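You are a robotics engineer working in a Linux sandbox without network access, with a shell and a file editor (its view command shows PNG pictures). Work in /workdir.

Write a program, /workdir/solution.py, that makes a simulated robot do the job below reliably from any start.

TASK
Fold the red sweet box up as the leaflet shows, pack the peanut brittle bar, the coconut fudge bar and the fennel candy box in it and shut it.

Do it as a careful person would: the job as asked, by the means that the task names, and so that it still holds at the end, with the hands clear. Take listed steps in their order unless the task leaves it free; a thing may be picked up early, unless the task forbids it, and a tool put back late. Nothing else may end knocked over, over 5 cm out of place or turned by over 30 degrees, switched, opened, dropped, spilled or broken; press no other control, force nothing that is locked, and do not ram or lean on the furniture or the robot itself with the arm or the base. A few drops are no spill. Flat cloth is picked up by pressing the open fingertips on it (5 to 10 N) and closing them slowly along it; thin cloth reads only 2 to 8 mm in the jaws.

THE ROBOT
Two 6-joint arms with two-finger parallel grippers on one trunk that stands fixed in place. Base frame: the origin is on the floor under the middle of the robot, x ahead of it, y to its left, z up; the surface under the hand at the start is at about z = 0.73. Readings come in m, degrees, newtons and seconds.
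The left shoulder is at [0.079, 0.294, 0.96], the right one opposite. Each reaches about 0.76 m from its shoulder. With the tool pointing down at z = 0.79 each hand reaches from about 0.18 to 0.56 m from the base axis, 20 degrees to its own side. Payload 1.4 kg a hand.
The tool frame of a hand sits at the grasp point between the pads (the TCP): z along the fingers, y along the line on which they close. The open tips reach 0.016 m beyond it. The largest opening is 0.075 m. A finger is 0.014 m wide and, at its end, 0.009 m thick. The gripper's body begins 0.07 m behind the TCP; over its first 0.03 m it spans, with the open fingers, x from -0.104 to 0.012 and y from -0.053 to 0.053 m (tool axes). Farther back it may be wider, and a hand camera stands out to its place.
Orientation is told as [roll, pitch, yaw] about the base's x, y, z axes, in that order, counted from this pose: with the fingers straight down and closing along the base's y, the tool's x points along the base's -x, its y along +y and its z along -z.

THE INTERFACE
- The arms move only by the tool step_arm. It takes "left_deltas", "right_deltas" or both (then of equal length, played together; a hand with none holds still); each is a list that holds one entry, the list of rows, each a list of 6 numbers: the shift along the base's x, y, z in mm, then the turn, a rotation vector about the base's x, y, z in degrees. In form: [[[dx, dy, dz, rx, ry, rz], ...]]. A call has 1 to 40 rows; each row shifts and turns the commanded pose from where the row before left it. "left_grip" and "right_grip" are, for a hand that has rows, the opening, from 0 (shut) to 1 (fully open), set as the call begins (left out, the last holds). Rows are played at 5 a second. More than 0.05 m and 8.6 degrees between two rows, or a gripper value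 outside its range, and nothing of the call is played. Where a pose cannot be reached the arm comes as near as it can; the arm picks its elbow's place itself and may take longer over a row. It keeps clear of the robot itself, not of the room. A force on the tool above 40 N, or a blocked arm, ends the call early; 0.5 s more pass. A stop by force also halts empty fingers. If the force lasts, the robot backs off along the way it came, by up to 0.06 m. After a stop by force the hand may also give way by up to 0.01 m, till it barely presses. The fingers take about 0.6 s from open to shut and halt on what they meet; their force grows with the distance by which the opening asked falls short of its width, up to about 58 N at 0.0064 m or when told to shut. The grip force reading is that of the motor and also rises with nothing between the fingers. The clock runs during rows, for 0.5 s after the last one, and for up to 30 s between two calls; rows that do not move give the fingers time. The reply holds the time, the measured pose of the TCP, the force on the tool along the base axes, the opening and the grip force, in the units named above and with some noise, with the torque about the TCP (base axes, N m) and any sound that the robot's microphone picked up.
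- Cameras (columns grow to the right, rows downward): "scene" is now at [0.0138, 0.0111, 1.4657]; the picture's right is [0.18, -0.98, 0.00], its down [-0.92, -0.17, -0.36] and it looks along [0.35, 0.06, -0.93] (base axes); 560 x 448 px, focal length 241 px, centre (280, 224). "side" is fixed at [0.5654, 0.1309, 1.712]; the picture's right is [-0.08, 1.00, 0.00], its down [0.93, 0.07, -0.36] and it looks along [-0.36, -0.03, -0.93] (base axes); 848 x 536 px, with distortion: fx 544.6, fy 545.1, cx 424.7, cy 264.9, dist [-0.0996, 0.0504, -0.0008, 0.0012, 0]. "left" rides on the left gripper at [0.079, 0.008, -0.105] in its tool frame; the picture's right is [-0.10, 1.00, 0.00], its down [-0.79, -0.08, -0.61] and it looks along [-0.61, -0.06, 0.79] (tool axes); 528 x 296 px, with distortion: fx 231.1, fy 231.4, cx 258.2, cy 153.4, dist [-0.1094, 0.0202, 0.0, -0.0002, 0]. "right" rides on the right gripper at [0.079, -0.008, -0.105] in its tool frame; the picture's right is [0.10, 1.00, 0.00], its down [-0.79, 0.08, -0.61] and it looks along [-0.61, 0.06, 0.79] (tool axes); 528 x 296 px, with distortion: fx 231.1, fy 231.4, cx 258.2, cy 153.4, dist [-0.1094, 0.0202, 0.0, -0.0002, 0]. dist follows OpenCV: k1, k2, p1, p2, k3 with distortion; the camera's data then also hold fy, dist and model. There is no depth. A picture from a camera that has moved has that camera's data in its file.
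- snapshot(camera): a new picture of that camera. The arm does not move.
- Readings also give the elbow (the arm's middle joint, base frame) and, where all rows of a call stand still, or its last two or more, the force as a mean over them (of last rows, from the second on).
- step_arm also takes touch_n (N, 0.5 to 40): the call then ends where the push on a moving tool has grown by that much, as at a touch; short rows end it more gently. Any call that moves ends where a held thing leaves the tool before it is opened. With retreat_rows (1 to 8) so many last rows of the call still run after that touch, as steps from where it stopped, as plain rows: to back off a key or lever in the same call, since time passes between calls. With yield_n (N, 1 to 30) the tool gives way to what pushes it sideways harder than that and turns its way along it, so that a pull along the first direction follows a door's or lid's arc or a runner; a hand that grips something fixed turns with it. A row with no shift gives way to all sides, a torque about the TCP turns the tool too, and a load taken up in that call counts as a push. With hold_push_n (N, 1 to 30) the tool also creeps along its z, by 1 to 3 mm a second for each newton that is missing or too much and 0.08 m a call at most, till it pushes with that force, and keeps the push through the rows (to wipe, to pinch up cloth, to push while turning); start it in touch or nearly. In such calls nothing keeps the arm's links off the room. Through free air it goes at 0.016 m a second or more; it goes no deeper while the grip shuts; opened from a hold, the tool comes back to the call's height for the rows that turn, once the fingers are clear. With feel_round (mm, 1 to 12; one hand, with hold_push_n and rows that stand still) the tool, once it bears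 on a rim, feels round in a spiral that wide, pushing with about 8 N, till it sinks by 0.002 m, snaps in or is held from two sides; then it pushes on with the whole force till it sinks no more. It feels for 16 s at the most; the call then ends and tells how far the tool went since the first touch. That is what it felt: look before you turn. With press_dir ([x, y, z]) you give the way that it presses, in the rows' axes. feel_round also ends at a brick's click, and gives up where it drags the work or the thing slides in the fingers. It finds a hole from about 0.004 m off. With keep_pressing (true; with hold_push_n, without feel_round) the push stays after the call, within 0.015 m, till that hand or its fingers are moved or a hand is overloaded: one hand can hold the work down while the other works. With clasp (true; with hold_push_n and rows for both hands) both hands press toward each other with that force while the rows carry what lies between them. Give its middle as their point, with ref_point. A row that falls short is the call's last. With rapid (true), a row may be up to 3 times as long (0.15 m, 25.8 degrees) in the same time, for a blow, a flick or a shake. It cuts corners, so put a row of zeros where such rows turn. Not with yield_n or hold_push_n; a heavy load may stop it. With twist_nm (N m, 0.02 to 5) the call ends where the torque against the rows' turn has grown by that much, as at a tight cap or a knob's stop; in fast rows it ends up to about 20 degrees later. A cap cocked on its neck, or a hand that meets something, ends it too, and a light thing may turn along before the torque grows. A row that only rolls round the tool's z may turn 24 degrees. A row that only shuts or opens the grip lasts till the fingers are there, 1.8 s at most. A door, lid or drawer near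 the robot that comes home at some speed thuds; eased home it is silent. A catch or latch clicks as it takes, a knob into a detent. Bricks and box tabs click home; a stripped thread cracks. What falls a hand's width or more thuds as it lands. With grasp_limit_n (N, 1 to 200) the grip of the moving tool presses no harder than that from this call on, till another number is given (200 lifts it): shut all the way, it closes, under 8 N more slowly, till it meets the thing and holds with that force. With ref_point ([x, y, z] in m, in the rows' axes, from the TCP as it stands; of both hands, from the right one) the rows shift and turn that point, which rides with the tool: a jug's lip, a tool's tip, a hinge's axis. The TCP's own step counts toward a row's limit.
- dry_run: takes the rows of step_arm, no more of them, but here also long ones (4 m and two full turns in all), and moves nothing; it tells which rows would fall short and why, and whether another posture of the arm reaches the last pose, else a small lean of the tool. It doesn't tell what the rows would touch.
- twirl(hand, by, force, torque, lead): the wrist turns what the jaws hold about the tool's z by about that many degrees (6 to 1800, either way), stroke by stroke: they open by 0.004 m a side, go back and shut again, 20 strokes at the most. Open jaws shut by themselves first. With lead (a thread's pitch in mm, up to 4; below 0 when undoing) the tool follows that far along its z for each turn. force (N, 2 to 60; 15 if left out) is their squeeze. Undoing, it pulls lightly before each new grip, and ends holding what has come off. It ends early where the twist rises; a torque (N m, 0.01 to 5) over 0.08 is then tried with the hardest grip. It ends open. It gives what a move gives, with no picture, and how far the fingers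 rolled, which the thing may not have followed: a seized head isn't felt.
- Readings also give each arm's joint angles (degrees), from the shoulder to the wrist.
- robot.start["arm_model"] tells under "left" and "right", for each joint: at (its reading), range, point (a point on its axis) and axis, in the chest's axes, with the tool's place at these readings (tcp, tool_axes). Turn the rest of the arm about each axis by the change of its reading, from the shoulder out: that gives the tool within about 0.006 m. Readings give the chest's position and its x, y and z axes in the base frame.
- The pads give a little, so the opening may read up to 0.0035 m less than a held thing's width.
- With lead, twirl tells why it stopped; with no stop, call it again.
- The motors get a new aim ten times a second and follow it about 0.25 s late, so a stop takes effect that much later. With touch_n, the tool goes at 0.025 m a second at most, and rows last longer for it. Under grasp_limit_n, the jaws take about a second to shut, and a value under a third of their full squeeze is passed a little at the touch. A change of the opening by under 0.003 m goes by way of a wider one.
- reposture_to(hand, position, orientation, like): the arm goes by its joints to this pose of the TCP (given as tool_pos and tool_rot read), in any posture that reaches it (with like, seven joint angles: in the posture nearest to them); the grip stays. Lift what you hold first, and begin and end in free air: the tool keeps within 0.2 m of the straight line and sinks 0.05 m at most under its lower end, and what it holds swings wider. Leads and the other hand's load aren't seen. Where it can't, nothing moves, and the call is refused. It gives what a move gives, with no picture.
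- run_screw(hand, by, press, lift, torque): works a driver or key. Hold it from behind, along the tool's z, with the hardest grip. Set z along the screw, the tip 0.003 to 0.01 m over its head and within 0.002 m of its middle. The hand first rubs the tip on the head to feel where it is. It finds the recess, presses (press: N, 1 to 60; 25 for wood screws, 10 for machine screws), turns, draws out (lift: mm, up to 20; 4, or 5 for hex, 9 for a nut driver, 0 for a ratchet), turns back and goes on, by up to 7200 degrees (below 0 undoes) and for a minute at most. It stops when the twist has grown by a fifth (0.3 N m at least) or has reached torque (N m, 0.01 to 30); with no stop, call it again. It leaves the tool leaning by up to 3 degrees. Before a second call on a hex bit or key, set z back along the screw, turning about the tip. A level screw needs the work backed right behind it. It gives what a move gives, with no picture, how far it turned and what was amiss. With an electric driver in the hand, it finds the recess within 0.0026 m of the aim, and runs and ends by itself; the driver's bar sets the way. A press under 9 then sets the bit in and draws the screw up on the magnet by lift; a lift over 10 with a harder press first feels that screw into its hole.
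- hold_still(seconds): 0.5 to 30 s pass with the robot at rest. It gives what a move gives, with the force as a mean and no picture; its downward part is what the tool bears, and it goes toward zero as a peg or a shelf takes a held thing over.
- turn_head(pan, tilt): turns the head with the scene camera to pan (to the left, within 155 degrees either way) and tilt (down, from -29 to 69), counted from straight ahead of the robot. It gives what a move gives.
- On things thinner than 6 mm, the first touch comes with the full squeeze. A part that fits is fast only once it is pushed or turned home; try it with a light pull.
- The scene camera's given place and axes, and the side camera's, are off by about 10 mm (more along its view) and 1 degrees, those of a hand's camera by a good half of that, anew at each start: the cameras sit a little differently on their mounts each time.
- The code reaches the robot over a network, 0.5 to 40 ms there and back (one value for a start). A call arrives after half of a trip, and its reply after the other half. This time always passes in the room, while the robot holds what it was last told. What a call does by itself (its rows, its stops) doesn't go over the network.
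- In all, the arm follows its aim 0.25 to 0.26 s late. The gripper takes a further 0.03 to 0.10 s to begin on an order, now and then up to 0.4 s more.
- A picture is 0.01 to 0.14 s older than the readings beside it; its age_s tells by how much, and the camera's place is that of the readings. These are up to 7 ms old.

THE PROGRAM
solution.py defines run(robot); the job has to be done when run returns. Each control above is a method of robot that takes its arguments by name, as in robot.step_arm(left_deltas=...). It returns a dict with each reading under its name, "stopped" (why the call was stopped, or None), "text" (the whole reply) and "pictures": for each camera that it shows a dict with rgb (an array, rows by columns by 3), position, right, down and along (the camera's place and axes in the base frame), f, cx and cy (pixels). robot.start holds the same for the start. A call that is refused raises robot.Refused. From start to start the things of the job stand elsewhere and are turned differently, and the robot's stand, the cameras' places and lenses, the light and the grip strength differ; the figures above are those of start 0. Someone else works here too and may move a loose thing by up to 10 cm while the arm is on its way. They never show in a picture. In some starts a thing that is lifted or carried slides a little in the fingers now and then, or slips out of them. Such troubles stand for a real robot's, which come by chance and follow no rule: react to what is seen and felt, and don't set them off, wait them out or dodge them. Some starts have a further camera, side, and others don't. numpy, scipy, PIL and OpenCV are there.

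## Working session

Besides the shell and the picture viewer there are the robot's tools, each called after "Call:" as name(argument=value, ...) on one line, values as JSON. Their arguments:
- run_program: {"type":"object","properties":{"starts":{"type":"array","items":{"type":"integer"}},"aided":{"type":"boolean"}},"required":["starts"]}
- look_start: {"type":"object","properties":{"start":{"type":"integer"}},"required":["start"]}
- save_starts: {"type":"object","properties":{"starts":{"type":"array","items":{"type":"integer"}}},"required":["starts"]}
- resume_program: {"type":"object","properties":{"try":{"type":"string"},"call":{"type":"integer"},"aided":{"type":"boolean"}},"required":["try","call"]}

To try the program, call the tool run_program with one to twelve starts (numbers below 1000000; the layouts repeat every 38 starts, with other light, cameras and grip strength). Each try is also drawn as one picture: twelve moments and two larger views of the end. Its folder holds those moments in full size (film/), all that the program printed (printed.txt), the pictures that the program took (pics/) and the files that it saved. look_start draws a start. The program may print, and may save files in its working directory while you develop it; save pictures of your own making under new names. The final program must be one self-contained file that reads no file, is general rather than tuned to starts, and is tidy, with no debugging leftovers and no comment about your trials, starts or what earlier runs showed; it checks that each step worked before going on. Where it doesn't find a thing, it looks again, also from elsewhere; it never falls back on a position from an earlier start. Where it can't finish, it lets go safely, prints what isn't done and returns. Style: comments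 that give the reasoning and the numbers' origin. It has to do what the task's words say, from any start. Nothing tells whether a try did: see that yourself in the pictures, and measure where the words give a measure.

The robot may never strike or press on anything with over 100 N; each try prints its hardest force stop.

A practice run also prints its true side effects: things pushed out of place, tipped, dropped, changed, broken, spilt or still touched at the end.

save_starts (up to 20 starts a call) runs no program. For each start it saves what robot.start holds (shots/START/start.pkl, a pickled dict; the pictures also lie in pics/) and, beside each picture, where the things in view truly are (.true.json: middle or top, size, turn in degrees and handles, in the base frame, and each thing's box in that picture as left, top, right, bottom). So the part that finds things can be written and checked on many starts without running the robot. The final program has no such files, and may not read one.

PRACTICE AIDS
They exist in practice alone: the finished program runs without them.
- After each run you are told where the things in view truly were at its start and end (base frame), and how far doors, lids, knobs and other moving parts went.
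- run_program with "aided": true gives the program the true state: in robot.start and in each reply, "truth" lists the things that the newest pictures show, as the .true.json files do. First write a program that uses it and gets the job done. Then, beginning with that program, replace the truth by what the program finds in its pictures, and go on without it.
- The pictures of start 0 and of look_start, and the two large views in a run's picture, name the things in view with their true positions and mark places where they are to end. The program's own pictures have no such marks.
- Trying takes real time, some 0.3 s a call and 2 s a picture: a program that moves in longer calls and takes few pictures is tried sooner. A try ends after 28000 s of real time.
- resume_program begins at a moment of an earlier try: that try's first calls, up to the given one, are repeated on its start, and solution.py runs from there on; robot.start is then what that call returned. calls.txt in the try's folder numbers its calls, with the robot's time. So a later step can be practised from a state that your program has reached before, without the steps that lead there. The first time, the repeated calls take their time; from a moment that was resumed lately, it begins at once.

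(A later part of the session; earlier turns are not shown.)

Call:
run_program(starts=[3,5,6,9,14,16,28,0,2,31], aided=true)

```text
start 3: the program ran to its end; ended at 437 s after 248 calls; force stops 2, the hardest at 40 N; side effects: none; picture: runs/092_start3/film.png
truly, at the start (base frame, m): red sweet box middle [0.414, -0.085, 0.731], turned -94.0 degrees; peanut brittle bar middle [0.222, 0.152, 0.738], turned 72.0 degrees; red sweet box inside top [0.418, -0.085, 0.733], turned -94.0 degrees; coconut fudge bar middle [0.377, 0.342, 0.738], turned -89.0 degrees; fennel candy box middle [0.375, 0.215, 0.739], turned -135.0 degrees; red sweet box front wall middle [0.323, -0.079, 0.731], turned to 0.0 degrees (shut 90.0, open 0.0); red sweet box right front ear middle [0.316, -0.195, 0.731], turned to -0.0 degrees (shut 90.0, open 0.0); red sweet box left front ear middle [0.332, 0.037, 0.731], turned to -0.0 degrees (shut 90.0, open 0.0); red sweet box right outer wall middle [0.405, -0.211, 0.731], turned to -0.0 degrees (shut 90.0, open 0.0); red sweet box left outer wall middle [0.422, 0.041, 0.731], turned to -0.0 degrees (shut 90.0, open 0.0); red sweet box right wall top middle [0.403, -0.246, 0.731], turned to 0.0 degrees (shut 90.0, open 0.0); red sweet box back wall middle [0.505, -0.091, 0.731], turned to -0.0 degrees (shut 90.0, open 0.0); red sweet box left wall top middle [0.425, 0.077, 0.731], turned to 0.0 degrees (shut 90.0, open 0.0); red sweet box right inner wall middle [0.4, -0.282, 0.731], turned to 0.0 degrees (shut 90.0, open 0.0); red sweet box right back ear middle [0.496, -0.207, 0.731], turned to 0.0 degrees (shut 90.0, open 0.0); red sweet box left back ear middle [0.512, 0.025, 0.731], turned to 0.0 degrees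 (shut 90.0, open 0.0)
truly, at the end (base frame, m): red sweet box middle [0.435, -0.165, 0.744], turned -127.0 degrees; peanut brittle bar middle [0.222, 0.152, 0.738], turned 72.0 degrees; red sweet box inside top [0.438, -0.167, 0.744], turned -127.0 degrees; coconut fudge bar middle [0.377, 0.342, 0.738], turned -89.0 degrees; fennel candy box middle [0.375, 0.215, 0.739], turned -135.0 degrees; red sweet box left front ear middle [0.452, -0.035, 0.788], turned to -23.9 degrees (shut 90.0, open 0.0); red sweet box front wall middle [0.392, -0.133, 0.788], turned to 86.3 degrees (shut 90.0, open 0.0); red sweet box left outer wall middle [0.51, -0.064, 0.744], turned to 0.1 degrees (shut 90.0, open 0.0); red sweet box left wall top middle [0.532, -0.035, 0.744], turned to -0.2 degrees (shut 90.0, open 0.0); red sweet box left inner wall middle [0.553, -0.007, 0.744], turned to 0.1 degrees (shut 90.0, open 0.0); red sweet box left back ear middle [0.576, -0.125, 0.733], turned to 0.5 degrees (shut 90.0, open 0.0); red sweet box right front ear middle [0.315, -0.218, 0.788], turned to -23.9 degrees (shut 90.0, open 0.0); red sweet box right inner wall middle [0.317, -0.323, 0.744], turned to -0.0 degrees (shut 90.0, open 0.0); red sweet box right wall top middle [0.338, -0.294, 0.744], turned to 0.0 degrees (shut 90.0, open 0.0); red sweet box back wall middle [0.507, -0.219, 0.732], turned to 12.9 degrees (shut 90.0, open 0.0); red sweet box right outer wall middle [0.36, -0.266, 0.744], turned to 0.0 degrees (shut 90.0, open 0.0)
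truly, parts that move: red sweet box front wall turns from 90 (shut) to 0 (open) degrees: 0 at the start, 0 to 153.1 on the way, 86.3 at the end; red sweet box right front ear turns from 90 (shut) to 0 (open) degrees: -0 at the start, -46.9 to -0 on the way, -23.9 at the end; red sweet box left front ear turns from 90 (shut) to 0 (open) degrees: -0 at the start, -46.9 to -0 on the way, -23.9 at the end; red sweet box right outer wall turns from 90 (shut) to 0 (open) degrees: -0 at the start, -0 to 0.3 on the way, 0 at the end; red sweet box left outer wall turns from 90 (shut) to 0 (open) degrees: -0 at the start, -0 to 0.6 on the way, 0.1 at the end; red sweet box right wall top turns from 90 (shut) to 0 (open) degrees: 0 at the start, 0 to 0 on the way, 0 at the end; red sweet box back wall turns from 90 (shut) to 0 (open) degrees: -0 at the start, -0 to 42.9 on the way, 12.9 at the end; red sweet box left wall top turns from 90 (shut) to 0 (open) degrees: 0 at the start, -0.2 to 0 on the way, -0.2 at the end
survey():1 front():6 troubles 6
EXC 248 Enough('troubles') if D.troubles>D.most: raise Enough('troubles')
calls 248 clock 437 real 707 cpu 77

start 5: the program ran to its end; ended at 1764 s after 949 calls; force stops 0; side effects: none; picture: runs/092_start5/film.png
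truly, at the start (base frame, m): red sweet box middle [0.512, -0.105, 0.731], turned 142.0 degrees; peanut brittle bar middle [0.492, 0.216, 0.738], turned -2.0 degrees; red sweet box inside top [0.51, -0.108, 0.733], turned 142.0 degrees; coconut fudge bar middle [0.337, 0.238, 0.738], turned -100.0 degrees; fennel candy box middle [0.318, 0.126, 0.739], turned 65.0 degrees; red sweet box right back ear middle [0.365, -0.104, 0.731], turned to 0.0 degrees (shut 90.0, open 0.0); red sweet box right lid wing middle [0.316, -0.182, 0.731], turned to 0.0 degrees (shut 90.0, open 0.0); red sweet box right wall top middle [0.385, -0.005, 0.731], turned to 0.0 degrees (shut 90.0, open 0.0); red sweet box right inner wall middle [0.357, 0.017, 0.731], turned to 0.0 degrees (shut 90.0, open 0.0); red sweet box right outer wall middle [0.413, -0.027, 0.731], turned to -0.0 degrees (shut 90.0, open 0.0); red sweet box back wall middle [0.455, -0.177, 0.731], turned to -0.0 degrees (shut 90.0, open 0.0); red sweet box lid middle [0.4, -0.248, 0.731], turned to -0.0 degrees (shut 90.0, open 0.0); red sweet box right front ear middle [0.477, 0.038, 0.731], turned to -0.0 degrees (shut 90.0, open 0.0); red sweet box tuck flap middle [0.347, -0.315, 0.731], turned to -0.0 degrees (shut 90.0, open 0.0); red sweet box front wall middle [0.569, -0.033, 0.731], turned to 0.0 degrees (shut 90.0, open 0.0); red sweet box left lid wing middle [0.483, -0.314, 0.731], turned to 0.0 degrees (shut 90.0, open 0.0)
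truly, at the end (base frame, m): red sweet box middle [0.381, 0.019, 0.731], turned -85.0 degrees; peanut brittle bar middle [0.372, 0.021, 0.741], turned -87.0 degrees; red sweet box inside top [0.385, 0.019, 0.733], turned -85.0 degrees; coconut fudge bar middle [0.376, 0.019, 0.757], turned -85.0 degrees; fennel candy box middle [0.372, 0.021, 0.775], turned 94.0 degrees; red sweet box left wall top middle [0.373, 0.109, 0.797], turned to 83.1 degrees (shut 90.0, open 0.0); red sweet box lid middle [0.382, 0.019, 0.794], turned to 91.9 degrees (shut 90.0, open 0.0); red sweet box left lid wing middle [0.375, 0.095, 0.771], turned to 102.8 degrees (shut 90.0, open 0.0); red sweet box left front ear middle [0.34, 0.106, 0.763], turned to 89.5 degrees (shut 90.0, open 0.0); red sweet box left inner wall middle [0.373, 0.105, 0.765], turned to 96.2 degrees (shut 90.0, open 0.0); red sweet box front wall middle [0.322, 0.014, 0.764], turned to 89.9 degrees (shut 90.0, open 0.0); red sweet box tuck flap middle [0.325, 0.014, 0.763], turned to 87.6 degrees (shut 90.0, open 0.0); red sweet box left outer wall middle [0.372, 0.112, 0.764], turned to 89.6 degrees (shut 90.0, open 0.0); red sweet box left back ear middle [0.405, 0.111, 0.762], turned to 89.5 degrees (shut 90.0, open 0.0); red sweet box back wall middle [0.439, 0.024, 0.764], turned to 90.4 degrees (shut 90.0, open 0.0); red sweet box right wall top middle [0.388, -0.071, 0.797], turned to 80.5 degrees (shut 90.0, open 0.0)
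truly, parts that move: red sweet box right back ear turns from 90 (shut) to 0 (open) degrees: 0 at the start, -30.5 to 158.4 on the way, 89.5 at the end; red sweet box right lid wing turns from 90 (shut) to 0 (open) degrees: 0 at the start, -1.4 to 172 on the way, 100.1 at the end; red sweet box right wall top turns from 90 (shut) to 0 (open) degrees: 0 at the start, -3.2 to 98.9 on the way, 80.5 at the end; red sweet box right inner wall turns from 90 (shut) to 0 (open) degrees: 0 at the start, 0 to 111.1 on the way, 98.8 at the end; red sweet box right outer wall turns from 90 (shut) to 0 (open) degrees: -0 at the start, -0.2 to 90.4 on the way, 89.6 at the end; red sweet box back wall turns from 90 (shut) to 0 (open) degrees: -0 at the start, -0.1 to 148.8 on the way, 90.4 at the end; red sweet box lid turns from 90 (shut) to 0 (open) degrees: -0 at the start, -4.7 to 92 on the way, 91.9 at the end; red sweet box right front ear turns from 90 (shut) to 0 (open) degrees: -0 at the start, -50.8 to 150.3 on the way, 89.5 at the end
survey():1 front():9 back():3 ear(1,back):1 ear(1,front):1 ear(-1,back):1 ear(-1,front):1 side(-1):4 side(1):6 pack(peanutbri:1 pack(coconutfu:1 pack(fennelcan:1 wing(1):1 wing(-1):2 flap():1 shut_lid():1 troubles 1
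calls 949 clock 1764 real 3090 cpu 290

start 6: the program ran to its end; ended at 975 s after 540 calls; force stops 0; side effects: sweet box front is still touched; sweet box left side is still touched; sweet box left roll is still touched; sweet box left inner is still touched; picture: runs/092_start6/film.png
truly, at the start (base frame, m): red sweet box middle [0.402, -0.125, 0.731], turned -92.0 degrees; peanut brittle bar middle [0.309, 0.16, 0.738], turned -101.0 degrees; red sweet box inside top [0.406, -0.125, 0.733], turned -92.0 degrees; coconut fudge bar middle [0.414, 0.204, 0.738], turned -159.0 degrees; fennel candy box middle [0.538, 0.208, 0.739], turned 126.0 degrees; red sweet box front wall middle [0.311, -0.121, 0.731], turned to 0.0 degrees (shut 90.0, open 0.0); red sweet box left inner wall middle [0.41, 0.072, 0.731], turned to 0.0 degrees (shut 90.0, open 0.0); red sweet box right front ear middle [0.308, -0.237, 0.731], turned to -0.0 degrees (shut 90.0, open 0.0); red sweet box left wall top middle [0.408, 0.037, 0.731], turned to 0.0 degrees (shut 90.0, open 0.0); red sweet box left front ear middle [0.316, -0.005, 0.731], turned to -0.0 degrees (shut 90.0, open 0.0); red sweet box left outer wall middle [0.407, 0.001, 0.731], turned to -0.0 degrees (shut 90.0, open 0.0); red sweet box right outer wall middle [0.398, -0.251, 0.731], turned to -0.0 degrees (shut 90.0, open 0.0); red sweet box right wall top middle [0.396, -0.286, 0.731], turned to 0.0 degrees (shut 90.0, open 0.0); red sweet box back wall middle [0.494, -0.128, 0.731], turned to -0.0 degrees (shut 90.0, open 0.0); red sweet box right inner wall middle [0.395, -0.322, 0.731], turned to 0.0 degrees (shut 90.0, open 0.0); red sweet box right back ear middle [0.488, -0.244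, 0.731], turned to 0.0 degrees (shut 90.0, open 0.0)
truly, at the end (base frame, m): red sweet box middle [0.357, 0.039, 0.732], turned -96.0 degrees; peanut brittle bar middle [0.348, 0.456, 0.738], turned 27.0 degrees; red sweet box inside top [0.361, 0.038, 0.733], turned -96.0 degrees; coconut fudge bar middle [0.51, 0.457, 0.738], turned 180.0 degrees; fennel candy box middle [0.53, 0.358, 0.739], turned 180.0 degrees; red sweet box left inner wall middle [0.377, 0.234, 0.74], turned to 15.7 degrees (shut 90.0, open 0.0); red sweet box left wall top middle [0.373, 0.2, 0.731], turned to 0.7 degrees (shut 90.0, open 0.0); red sweet box right front ear middle [0.305, -0.065, 0.763], turned to 44.0 degrees (shut 90.0, open 0.0); red sweet box front wall middle [0.298, 0.045, 0.764], turned to 89.6 degrees (shut 90.0, open 0.0); red sweet box left outer wall middle [0.37, 0.164, 0.731], turned to -0.1 degrees (shut 90.0, open 0.0); red sweet box left front ear middle [0.333, 0.134, 0.763], turned to 85.7 degrees (shut 90.0, open 0.0); red sweet box right outer wall middle [0.344, -0.086, 0.732], turned to 0.1 degrees (shut 90.0, open 0.0); red sweet box right back ear middle [0.39, -0.055, 0.769], turned to 89.8 degrees (shut 90.0, open 0.0); red sweet box left back ear middle [0.408, 0.123, 0.769], turned to 92.9 degrees (shut 90.0, open 0.0); red sweet box right wall top middle [0.341, -0.122, 0.732], turned to 0.5 degrees (shut 90.0, open 0.0); red sweet box back wall middle [0.424, 0.032, 0.763], turned to 74.3 degrees (shut 90.0, open 0.0)
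truly, parts that move: red sweet box front wall turns from 90 (shut) to 0 (open) degrees: 0 at the start, 0 to 152.7 on the way, 89.6 at the end; red sweet box left inner wall turns from 90 (shut) to 0 (open) degrees: 0 at the start, -0.2 to 45.1 on the way, 15.7 at the end; red sweet box right front ear turns from 90 (shut) to 0 (open) degrees: -0 at the start, -45.5 to 150.7 on the way, 44 at the end; red sweet box left wall top turns from 90 (shut) to 0 (open) degrees: 0 at the start, -1.2 to 2.9 on the way, 0.7 at the end; red sweet box left front ear turns from 90 (shut) to 0 (open) degrees: -0 at the start, -45.5 to 149.1 on the way, 85.7 at the end; red sweet box left outer wall turns from 90 (shut) to 0 (open) degrees: -0 at the start, -0.5 to 0.5 on the way, -0.1 at the end; red sweet box right outer wall turns from 90 (shut) to 0 (open) degrees: -0 at the start, -0 to 8.5 on the way, 0.1 at the end; red sweet box right wall top turns from 90 (shut) to 0 (open) degrees: 0 at the start, -0.1 to 2.2 on the way, 0.5 at the end
survey():1 front():6 back():4 ear(1,back):1 ear(1,front):1 ear(-1,back):2 ear(-1,front):1 troubles 6
EXC 540 Enough('troubles') if D.troubles>D.most: raise Enough('troubles')
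calls 540 clock 975 real 1716 cpu 143

start 9: the program ran to its end; ended at 521 s after 303 calls; force stops 0; side effects: none; picture: runs/092_start9/film.png
truly, at the start (base frame, m): red sweet box middle [0.312, -0.024, 0.731], turned -103.0 degrees; peanut brittle bar middle [0.349, 0.37, 0.738], turned -179.0 degrees; red sweet box inside top [0.316, -0.025, 0.733], turned -103.0 degrees; coconut fudge bar middle [0.375, 0.249, 0.738], turned 128.0 degrees; fennel candy box middle [0.477, 0.155, 0.739], turned 179.0 degrees; red sweet box front wall middle [0.223, -0.004, 0.731], turned to 0.0 degrees (shut 90.0, open 0.0); red sweet box left front ear middle [0.251, 0.109, 0.731], turned to -0.0 degrees (shut 90.0, open 0.0); red sweet box left outer wall middle [0.341, 0.099, 0.731], turned to -0.0 degrees (shut 90.0, open 0.0); red sweet box right front ear middle [0.198, -0.117, 0.731], turned to -0.0 degrees (shut 90.0, open 0.0); red sweet box back wall middle [0.401, -0.045, 0.731], turned to -0.0 degrees (shut 90.0, open 0.0); red sweet box right outer wall middle [0.284, -0.147, 0.731], turned to -0.0 degrees (shut 90.0, open 0.0); red sweet box left inner wall middle [0.357, 0.168, 0.731], turned to 0.0 degrees (shut 90.0, open 0.0); red sweet box left wall top middle [0.349, 0.134, 0.731], turned to 0.0 degrees (shut 90.0, open 0.0); red sweet box left back ear middle [0.426, 0.069, 0.731], turned to 0.0 degrees (shut 90.0, open 0.0); red sweet box right wall top middle [0.276, -0.182, 0.731], turned to 0.0 degrees (shut 90.0, open 0.0); red sweet box right back ear middle [0.374, -0.158, 0.731], turned to 0.0 degrees (shut 90.0, open 0.0)
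truly, at the end (base frame, m): red sweet box middle [0.426, -0.084, 0.75], turned -128.0 degrees; peanut brittle bar middle [0.258, 0.394, 0.738], turned 175.0 degrees; red sweet box inside top [0.429, -0.086, 0.75], turned -128.0 degrees; coconut fudge bar middle [0.365, 0.477, 0.738], turned -180.0 degrees; fennel candy box middle [0.504, 0.457, 0.739], turned 90.0 degrees; red sweet box right front ear middle [0.309, -0.137, 0.8], turned to -24.4 degrees (shut 90.0, open 0.0); red sweet box front wall middle [0.387, -0.054, 0.799], turned to 84.2 degrees (shut 90.0, open 0.0); red sweet box right outer wall middle [0.349, -0.184, 0.75], turned to -0.0 degrees (shut 90.0, open 0.0); red sweet box right wall top middle [0.327, -0.212, 0.75], turned to 0.0 degrees (shut 90.0, open 0.0); red sweet box right inner wall middle [0.306, -0.24, 0.75], turned to -0.0 degrees (shut 90.0, open 0.0); red sweet box right back ear middle [0.425, -0.229, 0.736], turned to 6.9 degrees (shut 90.0, open 0.0); red sweet box back wall middle [0.496, -0.138, 0.732], turned to 18.5 degrees (shut 90.0, open 0.0); red sweet box left front ear middle [0.447, 0.043, 0.8], turned to -24.4 degrees (shut 90.0, open 0.0); red sweet box right lid wing middle [0.503, -0.277, 0.732], turned to -1.2 degrees (shut 90.0, open 0.0); red sweet box left outer wall middle [0.503, 0.016, 0.75], turned to 0.2 degrees (shut 90.0, open 0.0); red sweet box lid middle [0.568, -0.193, 0.733], turned to -1.2 degrees (shut 90.0, open 0.0)
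truly, parts that move: red sweet box front wall turns from 90 (shut) to 0 (open) degrees: 0 at the start, 0 to 153.4 on the way, 84.2 at the end; red sweet box left front ear turns from 90 (shut) to 0 (open) degrees: -0 at the start, -48 to -0 on the way, -24.4 at the end; red sweet box left outer wall turns from 90 (shut) to 0 (open) degrees: -0 at the start, -0 to 0.4 on the way, 0.2 at the end; red sweet box right front ear turns from 90 (shut) to 0 (open) degrees: -0 at the start, -48 to -0 on the way, -24.4 at the end; red sweet box back wall turns from 90 (shut) to 0 (open) degrees: -0 at the start, -0.1 to 57.7 on the way, 18.5 at the end; red sweet box right outer wall turns from 90 (shut) to 0 (open) degrees: -0 at the start, -0 to 0.3 on the way, -0 at the end; red sweet box left inner wall turns from 90 (shut) to 0 (open) degrees: 0 at the start, 0 to 0 on the way, -0 at the end; red sweet box left wall top turns from 90 (shut) to 0 (open) degrees: 0 at the start, -0.1 to 0 on the way, -0 at the end
survey():1 front():6 troubles 4
EXC 303 Enough('tries fold_back()') if n[0]>D.tries.get(name.split('(')[0],3): raise Enough('tries '+name)
calls 303 clock 521 real 827 cpu 81

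start 14: the program ran to its end; ended at 872 s after 487 calls; force stops 0; side effects: none; picture: runs/092_start14/film.png
truly, at the start (base frame, m): red sweet box middle [0.41, -0.115, 0.731], turned -84.0 degrees; peanut brittle bar middle [0.358, 0.211, 0.738], turned 171.0 degrees; red sweet box inside top [0.414, -0.115, 0.733], turned -84.0 degrees; coconut fudge bar middle [0.449, 0.366, 0.738], turned 180.0 degrees; fennel candy box middle [0.485, 0.216, 0.739], turned 179.0 degrees; red sweet box left front ear middle [0.308, -0.009, 0.731], turned to -0.0 degrees (shut 90.0, open 0.0); red sweet box front wall middle [0.319, -0.125, 0.731], turned to 0.0 degrees (shut 90.0, open 0.0); red sweet box left outer wall middle [0.397, 0.01, 0.731], turned to -0.0 degrees (shut 90.0, open 0.0); red sweet box left wall top middle [0.393, 0.046, 0.731], turned to 0.0 degrees (shut 90.0, open 0.0); red sweet box right front ear middle [0.333, -0.24, 0.731], turned to -0.0 degrees (shut 90.0, open 0.0); red sweet box left inner wall middle [0.39, 0.081, 0.731], turned to 0.0 degrees (shut 90.0, open 0.0); red sweet box left back ear middle [0.488, 0.01, 0.731], turned to 0.0 degrees (shut 90.0, open 0.0); red sweet box right outer wall middle [0.423, -0.24, 0.731], turned to -0.0 degrees (shut 90.0, open 0.0); red sweet box back wall middle [0.501, -0.106, 0.731], turned to -0.0 degrees (shut 90.0, open 0.0); red sweet box right wall top middle [0.427, -0.276, 0.731], turned to 0.0 degrees (shut 90.0, open 0.0); red sweet box right back ear middle [0.512, -0.221, 0.731], turned to 0.0 degrees (shut 90.0, open 0.0)
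truly, at the end (base frame, m): red sweet box middle [0.345, 0.037, 0.732], turned -87.0 degrees; peanut brittle bar middle [0.414, 0.478, 0.738], turned -180.0 degrees; red sweet box inside top [0.349, 0.037, 0.733], turned -87.0 degrees; coconut fudge bar middle [0.449, 0.366, 0.738], turned 180.0 degrees; fennel candy box middle [0.485, 0.216, 0.739], turned 179.0 degrees; red sweet box right front ear middle [0.316, -0.055, 0.763], turned to 89.2 degrees (shut 90.0, open 0.0); red sweet box right outer wall middle [0.351, -0.089, 0.732], turned to 0.0 degrees (shut 90.0, open 0.0); red sweet box right back ear middle [0.391, -0.051, 0.768], turned to 88.8 degrees (shut 90.0, open 0.0); red sweet box right wall top middle [0.353, -0.125, 0.732], turned to 0.5 degrees (shut 90.0, open 0.0); red sweet box right inner wall middle [0.355, -0.16, 0.732], turned to 0.4 degrees (shut 90.0, open 0.0); red sweet box right lid wing middle [0.44, -0.065, 0.851], turned to -0.9 degrees (shut 90.0, open 0.0); red sweet box front wall middle [0.286, 0.034, 0.764], turned to 89.1 degrees (shut 90.0, open 0.0); red sweet box lid middle [0.434, 0.041, 0.85], turned to -0.2 degrees (shut 90.0, open 0.0); red sweet box back wall middle [0.412, 0.04, 0.763], turned to 75.9 degrees (shut 90.0, open 0.0); red sweet box tuck flap middle [0.455, 0.042, 0.934], turned to 0.0 degrees (shut 90.0, open 0.0); red sweet box left front ear middle [0.308, 0.127, 0.763], turned to 87.2 degrees (shut 90.0, open 0.0)
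truly, parts that move: red sweet box left front ear turns from 90 (shut) to 0 (open) degrees: -0 at the start, -34.1 to 152.3 on the way, 87.2 at the end; red sweet box front wall turns from 90 (shut) to 0 (open) degrees: 0 at the start, 0 to 150 on the way, 89.1 at the end; red sweet box left outer wall turns from 90 (shut) to 0 (open) degrees: -0 at the start, -0.1 to 0.7 on the way, -0.1 at the end; red sweet box left wall top turns from 90 (shut) to 0 (open) degrees: 0 at the start, -0.1 to 1.5 on the way, 1.5 at the end; red sweet box right front ear turns from 90 (shut) to 0 (open) degrees: -0 at the start, -34.1 to 156 on the way, 89.2 at the end; red sweet box left inner wall turns from 90 (shut) to 0 (open) degrees: 0 at the start, -1.1 to 0.2 on the way, -1.1 at the end; red sweet box left back ear turns from 90 (shut) to 0 (open) degrees: 0 at the start, -27.8 to 161 on the way, 92.5 at the end; red sweet box right outer wall turns from 90 (shut) to 0 (open) degrees: -0 at the start, -0 to 6.7 on the way, 0 at the end
survey():1 front():5 back():3 ear(1,back):1 ear(1,front):1 ear(-1,back):1 ear(-1,front):1 troubles 6
EXC 487 Enough('troubles') if D.troubles>D.most: raise Enough('troubles')
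calls 487 clock 872 real 1562 cpu 121

start 16: the program ran to its end; ended at 1107 s after 600 calls; force stops 0; side effects: sweet box front is still touched; picture: runs/092_start16/film.png
truly, at the start (base frame, m): red sweet box middle [0.456, 0.156, 0.731], turned -46.0 degrees; peanut brittle bar middle [0.291, 0.381, 0.738], turned -171.0 degrees; red sweet box inside top [0.459, 0.159, 0.733], turned -46.0 degrees; coconut fudge bar middle [0.228, 0.497, 0.738], turned 135.0 degrees; fennel candy box middle [0.454, 0.404, 0.739], turned -91.0 degrees; red sweet box front wall middle [0.39, 0.093, 0.731], turned to 0.0 degrees (shut 90.0, open 0.0); red sweet box left front ear middle [0.31, 0.178, 0.731], turned to -0.0 degrees (shut 90.0, open 0.0); leaflet middle [0.451, 0.634, 0.863], turned -47.0 degrees; red sweet box left inner wall middle [0.319, 0.298, 0.731], turned to 0.0 degrees (shut 90.0, open 0.0); red sweet box right front ear middle [0.472, 0.01, 0.731], turned to -0.0 degrees (shut 90.0, open 0.0); red sweet box left wall top middle [0.344, 0.273, 0.731], turned to 0.0 degrees (shut 90.0, open 0.0); red sweet box left back ear middle [0.44, 0.303, 0.731], turned to 0.0 degrees (shut 90.0, open 0.0); red sweet box left outer wall middle [0.369, 0.247, 0.731], turned to -0.0 degrees (shut 90.0, open 0.0); red sweet box left lid wing middle [0.514, 0.359, 0.731], turned to 0.0 degrees (shut 90.0, open 0.0); red sweet box right outer wall middle [0.543, 0.066, 0.731], turned to -0.0 degrees (shut 90.0, open 0.0); red sweet box right wall top middle [0.568, 0.04, 0.731], turned to 0.0 degrees (shut 90.0, open 0.0)
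truly, at the end (base frame, m): red sweet box middle [0.486, 0.107, 0.732], turned -79.0 degrees; peanut brittle bar middle [0.293, 0.384, 0.738], turned -171.0 degrees; red sweet box inside top [0.49, 0.108, 0.734], turned -79.0 degrees; coconut fudge bar middle [0.228, 0.497, 0.738], turned 135.0 degrees; fennel candy box middle [0.44, 0.471, 0.739], turned -51.0 degrees; red sweet box right front ear middle [0.472, 0.011, 0.763], turned to 85.6 degrees (shut 90.0, open 0.0); red sweet box front wall middle [0.428, 0.096, 0.764], turned to 90.3 degrees (shut 90.0, open 0.0); red sweet box right back ear middle [0.538, 0.026, 0.766], turned to 89.1 degrees (shut 90.0, open 0.0); red sweet box right outer wall middle [0.511, -0.016, 0.733], turned to 0.6 degrees (shut 90.0, open 0.0); red sweet box tuck flap middle [0.554, 0.121, 0.942], turned to -0.0 degrees (shut 90.0, open 0.0); red sweet box right wall top middle [0.518, -0.051, 0.733], turned to 0.0 degrees (shut 90.0, open 0.0); red sweet box back wall middle [0.546, 0.119, 0.766], turned to 85.9 degrees (shut 90.0, open 0.0); red sweet box lid middle [0.55, 0.12, 0.856], turned to 0.3 degrees (shut 90.0, open 0.0); red sweet box right lid wing middle [0.571, 0.016, 0.856], turned to 0.2 degrees (shut 90.0, open 0.0); red sweet box left front ear middle [0.436, 0.189, 0.763], turned to 89.5 degrees (shut 90.0, open 0.0); red sweet box right inner wall middle [0.525, -0.086, 0.734], turned to 0.0 degrees (shut 90.0, open 0.0)
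truly, parts that move: red sweet box front wall turns from 90 (shut) to 0 (open) degrees: 0 at the start, 0 to 153.5 on the way, 90.3 at the end; red sweet box left front ear turns from 90 (shut) to 0 (open) degrees: -0 at the start, -48.1 to 150.4 on the way, 89.5 at the end; red sweet box left inner wall turns from 90 (shut) to 0 (open) degrees: 0 at the start, 0 to 110.7 on the way, 98.7 at the end; red sweet box right front ear turns from 90 (shut) to 0 (open) degrees: -0 at the start, -48.1 to 149.1 on the way, 85.6 at the end; red sweet box left wall top turns from 90 (shut) to 0 (open) degrees: 0 at the start, -2.1 to 99 on the way, 80.6 at the end; red sweet box left back ear turns from 90 (shut) to 0 (open) degrees: 0 at the start, -26.6 to 159.9 on the way, 89.5 at the end; red sweet box left outer wall turns from 90 (shut) to 0 (open) degrees: -0 at the start, -0.1 to 90.4 on the way, 89.6 at the end; red sweet box left lid wing turns from 90 (shut) to 0 (open) degrees: 0 at the start, -3 to 0.3 on the way, 0.1 at the end
survey():1 front():7 back():3 ear(1,back):2 ear(1,front):1 ear(-1,back):1 ear(-1,front):1 side(-1):4 troubles 6
EXC 600 Enough('troubles') if D.troubles>D.most: raise Enough('troubles')
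calls 600 clock 1107 real 2028 cpu 185

start 28: the program ran to its end; ended at 1123 s after 481 calls; force stops 0; side effects: none; picture: runs/092_start28/film.png
truly, at the start (base frame, m): red sweet box middle [0.311, -0.212, 0.731], turned 145.0 degrees; peanut brittle bar middle [0.482, 0.038, 0.738], turned 17.0 degrees; red sweet box inside top [0.309, -0.216, 0.733], turned 145.0 degrees; coconut fudge bar middle [0.561, 0.132, 0.738], turned 156.0 degrees; fennel candy box middle [0.566, -0.027, 0.739], turned 131.0 degrees; red sweet box back wall middle [0.258, -0.287, 0.731], turned to -0.0 degrees (shut 90.0, open 0.0); red sweet box left outer wall middle [0.414, -0.286, 0.731], turned to -0.0 degrees (shut 90.0, open 0.0); red sweet box left back ear middle [0.354, -0.353, 0.731], turned to 0.0 degrees (shut 90.0, open 0.0); red sweet box front wall middle [0.364, -0.138, 0.731], turned to 0.0 degrees (shut 90.0, open 0.0); red sweet box right back ear middle [0.164, -0.218, 0.731], turned to 0.0 degrees (shut 90.0, open 0.0); red sweet box right outer wall middle [0.209, -0.139, 0.731], turned to -0.0 degrees (shut 90.0, open 0.0); red sweet box right front ear middle [0.269, -0.072, 0.731], turned to -0.0 degrees (shut 90.0, open 0.0); red sweet box lid middle [0.206, -0.36, 0.731], turned to -0.0 degrees (shut 90.0, open 0.0); red sweet box left wall top middle [0.443, -0.306, 0.731], turned to 0.0 degrees (shut 90.0, open 0.0); red sweet box left front ear middle [0.458, -0.207, 0.731], turned to -0.0 degrees (shut 90.0, open 0.0); red sweet box left lid wing middle [0.292, -0.422, 0.731], turned to 0.0 degrees (shut 90.0, open 0.0)
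truly, at the end (base frame, m): red sweet box middle [0.251, -0.171, 0.732], turned -169.0 degrees; peanut brittle bar middle [0.469, 0.173, 0.738], turned 59.0 degrees; red sweet box inside top [0.252, -0.175, 0.733], turned -169.0 degrees; coconut fudge bar middle [0.561, 0.132, 0.738], turned 156.0 degrees; fennel candy box middle [0.559, 0.02, 0.739], turned 116.0 degrees; red sweet box back wall middle [0.269, -0.261, 0.732], turned to -0.0 degrees (shut 90.0, open 0.0); red sweet box left back ear middle [0.383, -0.237, 0.732], turned to 0.0 degrees (shut 90.0, open 0.0); red sweet box left outer wall middle [0.375, -0.147, 0.732], turned to 0.0 degrees (shut 90.0, open 0.0); red sweet box lid middle [0.286, -0.349, 0.732], turned to 0.0 degrees (shut 90.0, open 0.0); red sweet box left wall top middle [0.41, -0.14, 0.732], turned to -0.3 degrees (shut 90.0, open 0.0); red sweet box left lid wing middle [0.391, -0.329, 0.732], turned to 0.0 degrees (shut 90.0, open 0.0); red sweet box front wall middle [0.234, -0.082, 0.732], turned to 0.1 degrees (shut 90.0, open 0.0); red sweet box right back ear middle [0.155, -0.282, 0.732], turned to 1.2 degrees (shut 90.0, open 0.0); red sweet box left front ear middle [0.348, -0.06, 0.732], turned to 0.0 degrees (shut 90.0, open 0.0); red sweet box right outer wall middle [0.128, -0.195, 0.732], turned to -0.0 degrees (shut 90.0, open 0.0); red sweet box left inner wall middle [0.445, -0.133, 0.732], turned to 0.2 degrees (shut 90.0, open 0.0)
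truly, parts that move: red sweet box back wall turns from 90 (shut) to 0 (open) degrees: -0 at the start, -0.1 to 1.2 on the way, -0 at the end; red sweet box left outer wall turns from 90 (shut) to 0 (open) degrees: -0 at the start, -0.3 to 3 on the way, 0 at the end; red sweet box left back ear turns from 90 (shut) to 0 (open) degrees: 0 at the start, 0 to 0 on the way, 0 at the end; red sweet box front wall turns from 90 (shut) to 0 (open) degrees: 0 at the start, 0 to 0.3 on the way, 0.1 at the end; red sweet box right back ear turns from 90 (shut) to 0 (open) degrees: 0 at the start, 0 to 1.3 on the way, 1.2 at the end; red sweet box right outer wall turns from 90 (shut) to 0 (open) degrees: -0 at the start, -0 to 0.2 on the way, -0 at the end; red sweet box right front ear turns from 90 (shut) to 0 (open) degrees: -0 at the start, -0 to 0.3 on the way, 0.3 at the end; red sweet box lid turns from 90 (shut) to 0 (open) degrees: -0 at the start, -0 to 0.3 on the way, 0 at the end
survey():1 troubles 6
EXC 481 Enough('troubles') if D.troubles>D.most: raise Enough('troubles')
calls 481 clock 1117 real 1860 cpu 568

start 0: the program ran to its end; ended at 578 s after 365 calls; force stops 0; side effects: none; picture: runs/092_start0/film.png
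truly, at the start (base frame, m): red sweet box middle [0.247, -0.122, 0.731], turned -100.0 degrees; peanut brittle bar middle [0.206, 0.163, 0.738], turned -84.0 degrees; red sweet box inside top [0.251, -0.122, 0.733], turned -100.0 degrees; coconut fudge bar middle [0.42, 0.113, 0.738], turned -56.0 degrees; fennel candy box middle [0.379, 0.225, 0.739], turned -71.0 degrees; red sweet box left inner wall middle [0.28, 0.073, 0.731], turned to 0.0 degrees (shut 90.0, open 0.0); red sweet box back wall middle [0.338, -0.137, 0.731], turned to -0.0 degrees (shut 90.0, open 0.0); leaflet middle [0.583, 0.267, 0.863], turned -88.0 degrees; red sweet box left wall top middle [0.274, 0.038, 0.731], turned to 0.0 degrees (shut 90.0, open 0.0); red sweet box left back ear middle [0.355, -0.022, 0.731], turned to 0.0 degrees (shut 90.0, open 0.0); red sweet box lid middle [0.426, -0.152, 0.731], turned to -0.0 degrees (shut 90.0, open 0.0); red sweet box right back ear middle [0.317, -0.251, 0.731], turned to 0.0 degrees (shut 90.0, open 0.0); red sweet box left outer wall middle [0.268, 0.002, 0.731], turned to -0.0 degrees (shut 90.0, open 0.0); red sweet box right outer wall middle [0.226, -0.246, 0.731], turned to -0.0 degrees (shut 90.0, open 0.0); red sweet box left lid wing middle [0.444, -0.047, 0.731], turned to 0.0 degrees (shut 90.0, open 0.0); red sweet box right lid wing middle [0.409, -0.257, 0.731], turned to 0.0 degrees (shut 90.0, open 0.0)
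truly, at the end (base frame, m): red sweet box middle [0.359, -0.19, 0.732], turned -171.0 degrees; peanut brittle bar middle [0.206, 0.163, 0.738], turned -84.0 degrees; red sweet box inside top [0.36, -0.194, 0.733], turned -171.0 degrees; coconut fudge bar middle [0.42, 0.113, 0.738], turned -56.0 degrees; fennel candy box middle [0.379, 0.225, 0.739], turned -71.0 degrees; red sweet box right lid wing middle [0.282, -0.386, 0.732], turned to 0.1 degrees (shut 90.0, open 0.0); red sweet box lid middle [0.387, -0.369, 0.732], turned to 0.0 degrees (shut 90.0, open 0.0); red sweet box right back ear middle [0.258, -0.297, 0.732], turned to 0.1 degrees (shut 90.0, open 0.0); red sweet box back wall middle [0.373, -0.28, 0.732], turned to -0.0 degrees (shut 90.0, open 0.0); red sweet box tuck flap middle [0.4, -0.454, 0.732], turned to 0.0 degrees (shut 90.0, open 0.0); pointed lamp finial middle [0.265, -0.535, 0.762], turned -90.0 degrees; short lamp stem middle [0.38, -0.535, 0.777], turned -90.0 degrees; red sweet box right outer wall middle [0.235, -0.209, 0.732], turned to 0.1 degrees (shut 90.0, open 0.0); red sweet box left lid wing middle [0.492, -0.354, 0.732], turned to 0.1 degrees (shut 90.0, open 0.0); red sweet box right wall top middle [0.199, -0.214, 0.732], turned to 0.0 degrees (shut 90.0, open 0.0); red sweet box left back ear middle [0.488, -0.261, 0.732], turned to 0.2 degrees (shut 90.0, open 0.0)
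truly, parts that move: red sweet box left inner wall turns from 90 (shut) to 0 (open) degrees: 0 at the start, 0 to 0 on the way, 0 at the end; red sweet box back wall turns from 90 (shut) to 0 (open) degrees: -0 at the start, -0 to 3 on the way, -0 at the end; red sweet box left wall top turns from 90 (shut) to 0 (open) degrees: 0 at the start, 0 to 0 on the way, -0 at the end; red sweet box left back ear turns from 90 (shut) to 0 (open) degrees: 0 at the start, 0 to 0.2 on the way, 0.2 at the end; red sweet box lid turns from 90 (shut) to 0 (open) degrees: -0 at the start, -0 to -0 on the way, 0 at the end; red sweet box right back ear turns from 90 (shut) to 0 (open) degrees: 0 at the start, 0 to 0.1 on the way, 0.1 at the end; red sweet box left outer wall turns from 90 (shut) to 0 (open) degrees: -0 at the start, -0 to 0.4 on the way, 0.3 at the end; red sweet box right outer wall turns from 90 (shut) to 0 (open) degrees: -0 at the start, -0 to 0.2 on the way, 0.1 at the end
survey():3 front():11 troubles 6
EXC 365 Enough('troubles') if D.troubles>D.most: raise Enough('troubles')
calls 365 clock 578 real 909 cpu 149

start 2: the program ran to its end; ended at 1767 s after 960 calls; force stops 0; side effects: none; picture: runs/092_start2/film.png
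truly, at the start (base frame, m): red sweet box middle [0.505, -0.052, 0.731], turned 159.0 degrees; peanut brittle bar middle [0.349, 0.366, 0.738], turned -34.0 degrees; red sweet box inside top [0.504, -0.055, 0.733], turned 159.0 degrees; coconut fudge bar middle [0.272, 0.193, 0.738], turned -114.0 degrees; fennel candy box middle [0.436, 0.214, 0.739], turned -57.0 degrees; red sweet box right back ear middle [0.364, -0.093, 0.731], turned to 0.0 degrees (shut 90.0, open 0.0); red sweet box right wall top middle [0.355, 0.007, 0.731], turned to 0.0 degrees (shut 90.0, open 0.0); red sweet box right outer wall middle [0.388, -0.006, 0.731], turned to -0.0 degrees (shut 90.0, open 0.0); red sweet box right inner wall middle [0.322, 0.02, 0.731], turned to 0.0 degrees (shut 90.0, open 0.0); red sweet box right lid wing middle [0.34, -0.182, 0.731], turned to 0.0 degrees (shut 90.0, open 0.0); red sweet box back wall middle [0.472, -0.137, 0.731], turned to -0.0 degrees (shut 90.0, open 0.0); red sweet box right front ear middle [0.43, 0.075, 0.731], turned to -0.0 degrees (shut 90.0, open 0.0); red sweet box lid middle [0.439, -0.221, 0.731], turned to -0.0 degrees (shut 90.0, open 0.0); red sweet box front wall middle [0.539, 0.033, 0.731], turned to 0.0 degrees (shut 90.0, open 0.0); red sweet box tuck flap middle [0.408, -0.301, 0.731], turned to -0.0 degrees (shut 90.0, open 0.0); red sweet box left back ear middle [0.581, -0.178, 0.731], turned to 0.0 degrees (shut 90.0, open 0.0)
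truly, at the end (base frame, m): red sweet box middle [0.334, -0.027, 0.731], turned -94.0 degrees; peanut brittle bar middle [0.327, -0.024, 0.741], turned -99.0 degrees; coconut fudge bar middle [0.324, -0.004, 0.757], turned -97.0 degrees; fennel candy box middle [0.328, -0.019, 0.775], turned -94.0 degrees; red sweet box right wall top middle [0.327, -0.117, 0.797], turned to 82.1 degrees (shut 90.0, open 0.0); red sweet box right back ear middle [0.359, -0.119, 0.762], turned to 89.5 degrees (shut 90.0, open 0.0); red sweet box right lid wing middle [0.328, -0.105, 0.77], turned to 100.4 degrees (shut 90.0, open 0.0); red sweet box right inner wall middle [0.327, -0.113, 0.765], turned to 97.2 degrees (shut 90.0, open 0.0); red sweet box right outer wall middle [0.326, -0.12, 0.764], turned to 89.6 degrees (shut 90.0, open 0.0); red sweet box lid middle [0.334, -0.027, 0.794], turned to 91.2 degrees (shut 90.0, open 0.0); red sweet box back wall middle [0.392, -0.032, 0.764], turned to 91.1 degrees (shut 90.0, open 0.0); red sweet box tuck flap middle [0.278, -0.023, 0.763], turned to 88.4 degrees (shut 90.0, open 0.0); red sweet box front wall middle [0.274, -0.022, 0.764], turned to 89.2 degrees (shut 90.0, open 0.0); red sweet box left wall top middle [0.341, 0.063, 0.797], turned to 80.8 degrees (shut 90.0, open 0.0); red sweet box left lid wing middle [0.341, 0.05, 0.77], turned to 100.4 degrees (shut 90.0, open 0.0); red sweet box left back ear middle [0.373, 0.06, 0.762], turned to 89.5 degrees (shut 90.0, open 0.0)
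truly, parts that move: red sweet box right back ear turns from 90 (shut) to 0 (open) degrees: 0 at the start, -25.3 to 158.1 on the way, 89.5 at the end; red sweet box right wall top turns from 90 (shut) to 0 (open) degrees: 0 at the start, -1.5 to 99.2 on the way, 82.1 at the end; red sweet box right outer wall turns from 90 (shut) to 0 (open) degrees: -0 at the start, -0.1 to 90.4 on the way, 89.6 at the end; red sweet box right inner wall turns from 90 (shut) to 0 (open) degrees: 0 at the start, 0 to 112 on the way, 97.2 at the end; red sweet box right lid wing turns from 90 (shut) to 0 (open) degrees: 0 at the start, -1.8 to 172 on the way, 100.4 at the end; red sweet box back wall turns from 90 (shut) to 0 (open) degrees: -0 at the start, -0.1 to 148.1 on the way, 91.1 at the end; red sweet box right front ear turns from 90 (shut) to 0 (open) degrees: -0 at the start, -47.2 to 151.1 on the way, 89.5 at the end; red sweet box lid turns from 90 (shut) to 0 (open) degrees: -0 at the start, -5.6 to 91.2 on the way, 91.2 at the end
survey():1 front():6 back():3 ear(1,back):1 ear(1,front):1 ear(-1,back):2 ear(-1,front):1 side(-1):4 side(1):6 pack(peanutbri:1 pack(coconutfu:1 pack(fennelcan:1 wing(1):1 wing(-1):1 flap():1 shut_lid():1 troubles 5
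calls 960 clock 1767 real 3089 cpu 306

start 31: the program ran to its end; ended at 470 s after 234 calls; force stops 0; side effects: none; picture: runs/092_start31/film.png
truly, at the start (base frame, m): red sweet box middle [0.321, -0.17, 0.731], turned -142.0 degrees; peanut brittle bar middle [0.554, -0.147, 0.738], turned 176.0 degrees; red sweet box inside top [0.323, -0.173, 0.733], turned -142.0 degrees; coconut fudge bar middle [0.441, 0.083, 0.738], turned 27.0 degrees; fennel candy box middle [0.644, 0.014, 0.739], turned -79.0 degrees; red sweet box right back ear middle [0.285, -0.312, 0.731], turned to 0.0 degrees (shut 90.0, open 0.0); red sweet box back wall middle [0.377, -0.242, 0.731], turned to -0.0 degrees (shut 90.0, open 0.0); red sweet box right outer wall middle [0.222, -0.247, 0.731], turned to -0.0 degrees (shut 90.0, open 0.0); red sweet box right wall top middle [0.193, -0.27, 0.731], turned to 0.0 degrees (shut 90.0, open 0.0); red sweet box right lid wing middle [0.35, -0.378, 0.731], turned to 0.0 degrees (shut 90.0, open 0.0); red sweet box lid middle [0.433, -0.312, 0.731], turned to -0.0 degrees (shut 90.0, open 0.0); red sweet box right inner wall middle [0.166, -0.291, 0.731], turned to 0.0 degrees (shut 90.0, open 0.0); red sweet box right front ear middle [0.174, -0.171, 0.731], turned to -0.0 degrees (shut 90.0, open 0.0); red sweet box front wall middle [0.264, -0.098, 0.731], turned to 0.0 degrees (shut 90.0, open 0.0); red sweet box left back ear middle [0.468, -0.169, 0.731], turned to 0.0 degrees (shut 90.0, open 0.0); red sweet box left outer wall middle [0.42, -0.092, 0.731], turned to -0.0 degrees (shut 90.0, open 0.0)
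truly, at the end (base frame, m): red sweet box middle [0.365, -0.175, 0.732], turned -164.0 degrees; peanut brittle bar middle [0.26, -0.524, 0.738], turned 150.0 degrees; red sweet box inside top [0.366, -0.178, 0.733], turned -164.0 degrees; coconut fudge bar middle [0.441, 0.083, 0.738], turned 27.0 degrees; fennel candy box middle [0.644, 0.014, 0.739], turned -79.0 degrees; red sweet box right lid wing middle [0.313, -0.379, 0.732], turned to 0.1 degrees (shut 90.0, open 0.0); red sweet box right back ear middle [0.278, -0.293, 0.732], turned to 0.1 degrees (shut 90.0, open 0.0); red sweet box lid middle [0.415, -0.349, 0.731], turned to 0.0 degrees (shut 90.0, open 0.0); red sweet box tuck flap middle [0.438, -0.432, 0.732], turned to 0.0 degrees (shut 90.0, open 0.0); red sweet box back wall middle [0.39, -0.263, 0.732], turned to -0.0 degrees (shut 90.0, open 0.0); red sweet box right wall top middle [0.209, -0.219, 0.732], turned to 0.0 degrees (shut 90.0, open 0.0); red sweet box right outer wall middle [0.244, -0.209, 0.732], turned to 0.0 degrees (shut 90.0, open 0.0); red sweet box right inner wall middle [0.175, -0.229, 0.732], turned to -0.0 degrees (shut 90.0, open 0.0); short lamp stem middle [0.067, -0.541, 0.777], turned -135.0 degrees; red sweet box left lid wing middle [0.517, -0.32, 0.732], turned to 0.2 degrees (shut 90.0, open 0.0); red sweet box right front ear middle [0.236, -0.137, 0.762], turned to -25.4 degrees (shut 90.0, open 0.0)
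truly, parts that move: red sweet box right back ear turns from 90 (shut) to 0 (open) degrees: 0 at the start, 0 to 0.1 on the way, 0.1 at the end; red sweet box back wall turns from 90 (shut) to 0 (open) degrees: -0 at the start, -0.1 to 0.4 on the way, -0 at the end; red sweet box right outer wall turns from 90 (shut) to 0 (open) degrees: -0 at the start, -0 to 0.3 on the way, 0 at the end; red sweet box right wall top turns from 90 (shut) to 0 (open) degrees: 0 at the start, 0 to 0 on the way, 0 at the end; red sweet box right lid wing turns from 90 (shut) to 0 (open) degrees: 0 at the start, 0 to 0.1 on the way, 0.1 at the end; red sweet box lid turns from 90 (shut) to 0 (open) degrees: -0 at the start, -0 to -0 on the way, 0 at the end; red sweet box right inner wall turns from 90 (shut) to 0 (open) degrees: 0 at the start, 0 to 0 on the way, -0 at the end; red sweet box right front ear turns from 90 (shut) to 0 (open) degrees: -0 at the start, -49.4 to -0 on the way, -25.4 at the end
survey():1 front():6 troubles 6
EXC 234 Enough('troubles') if D.troubles>D.most: raise Enough('troubles')
calls 234 clock 470 real 763 cpu 141
```

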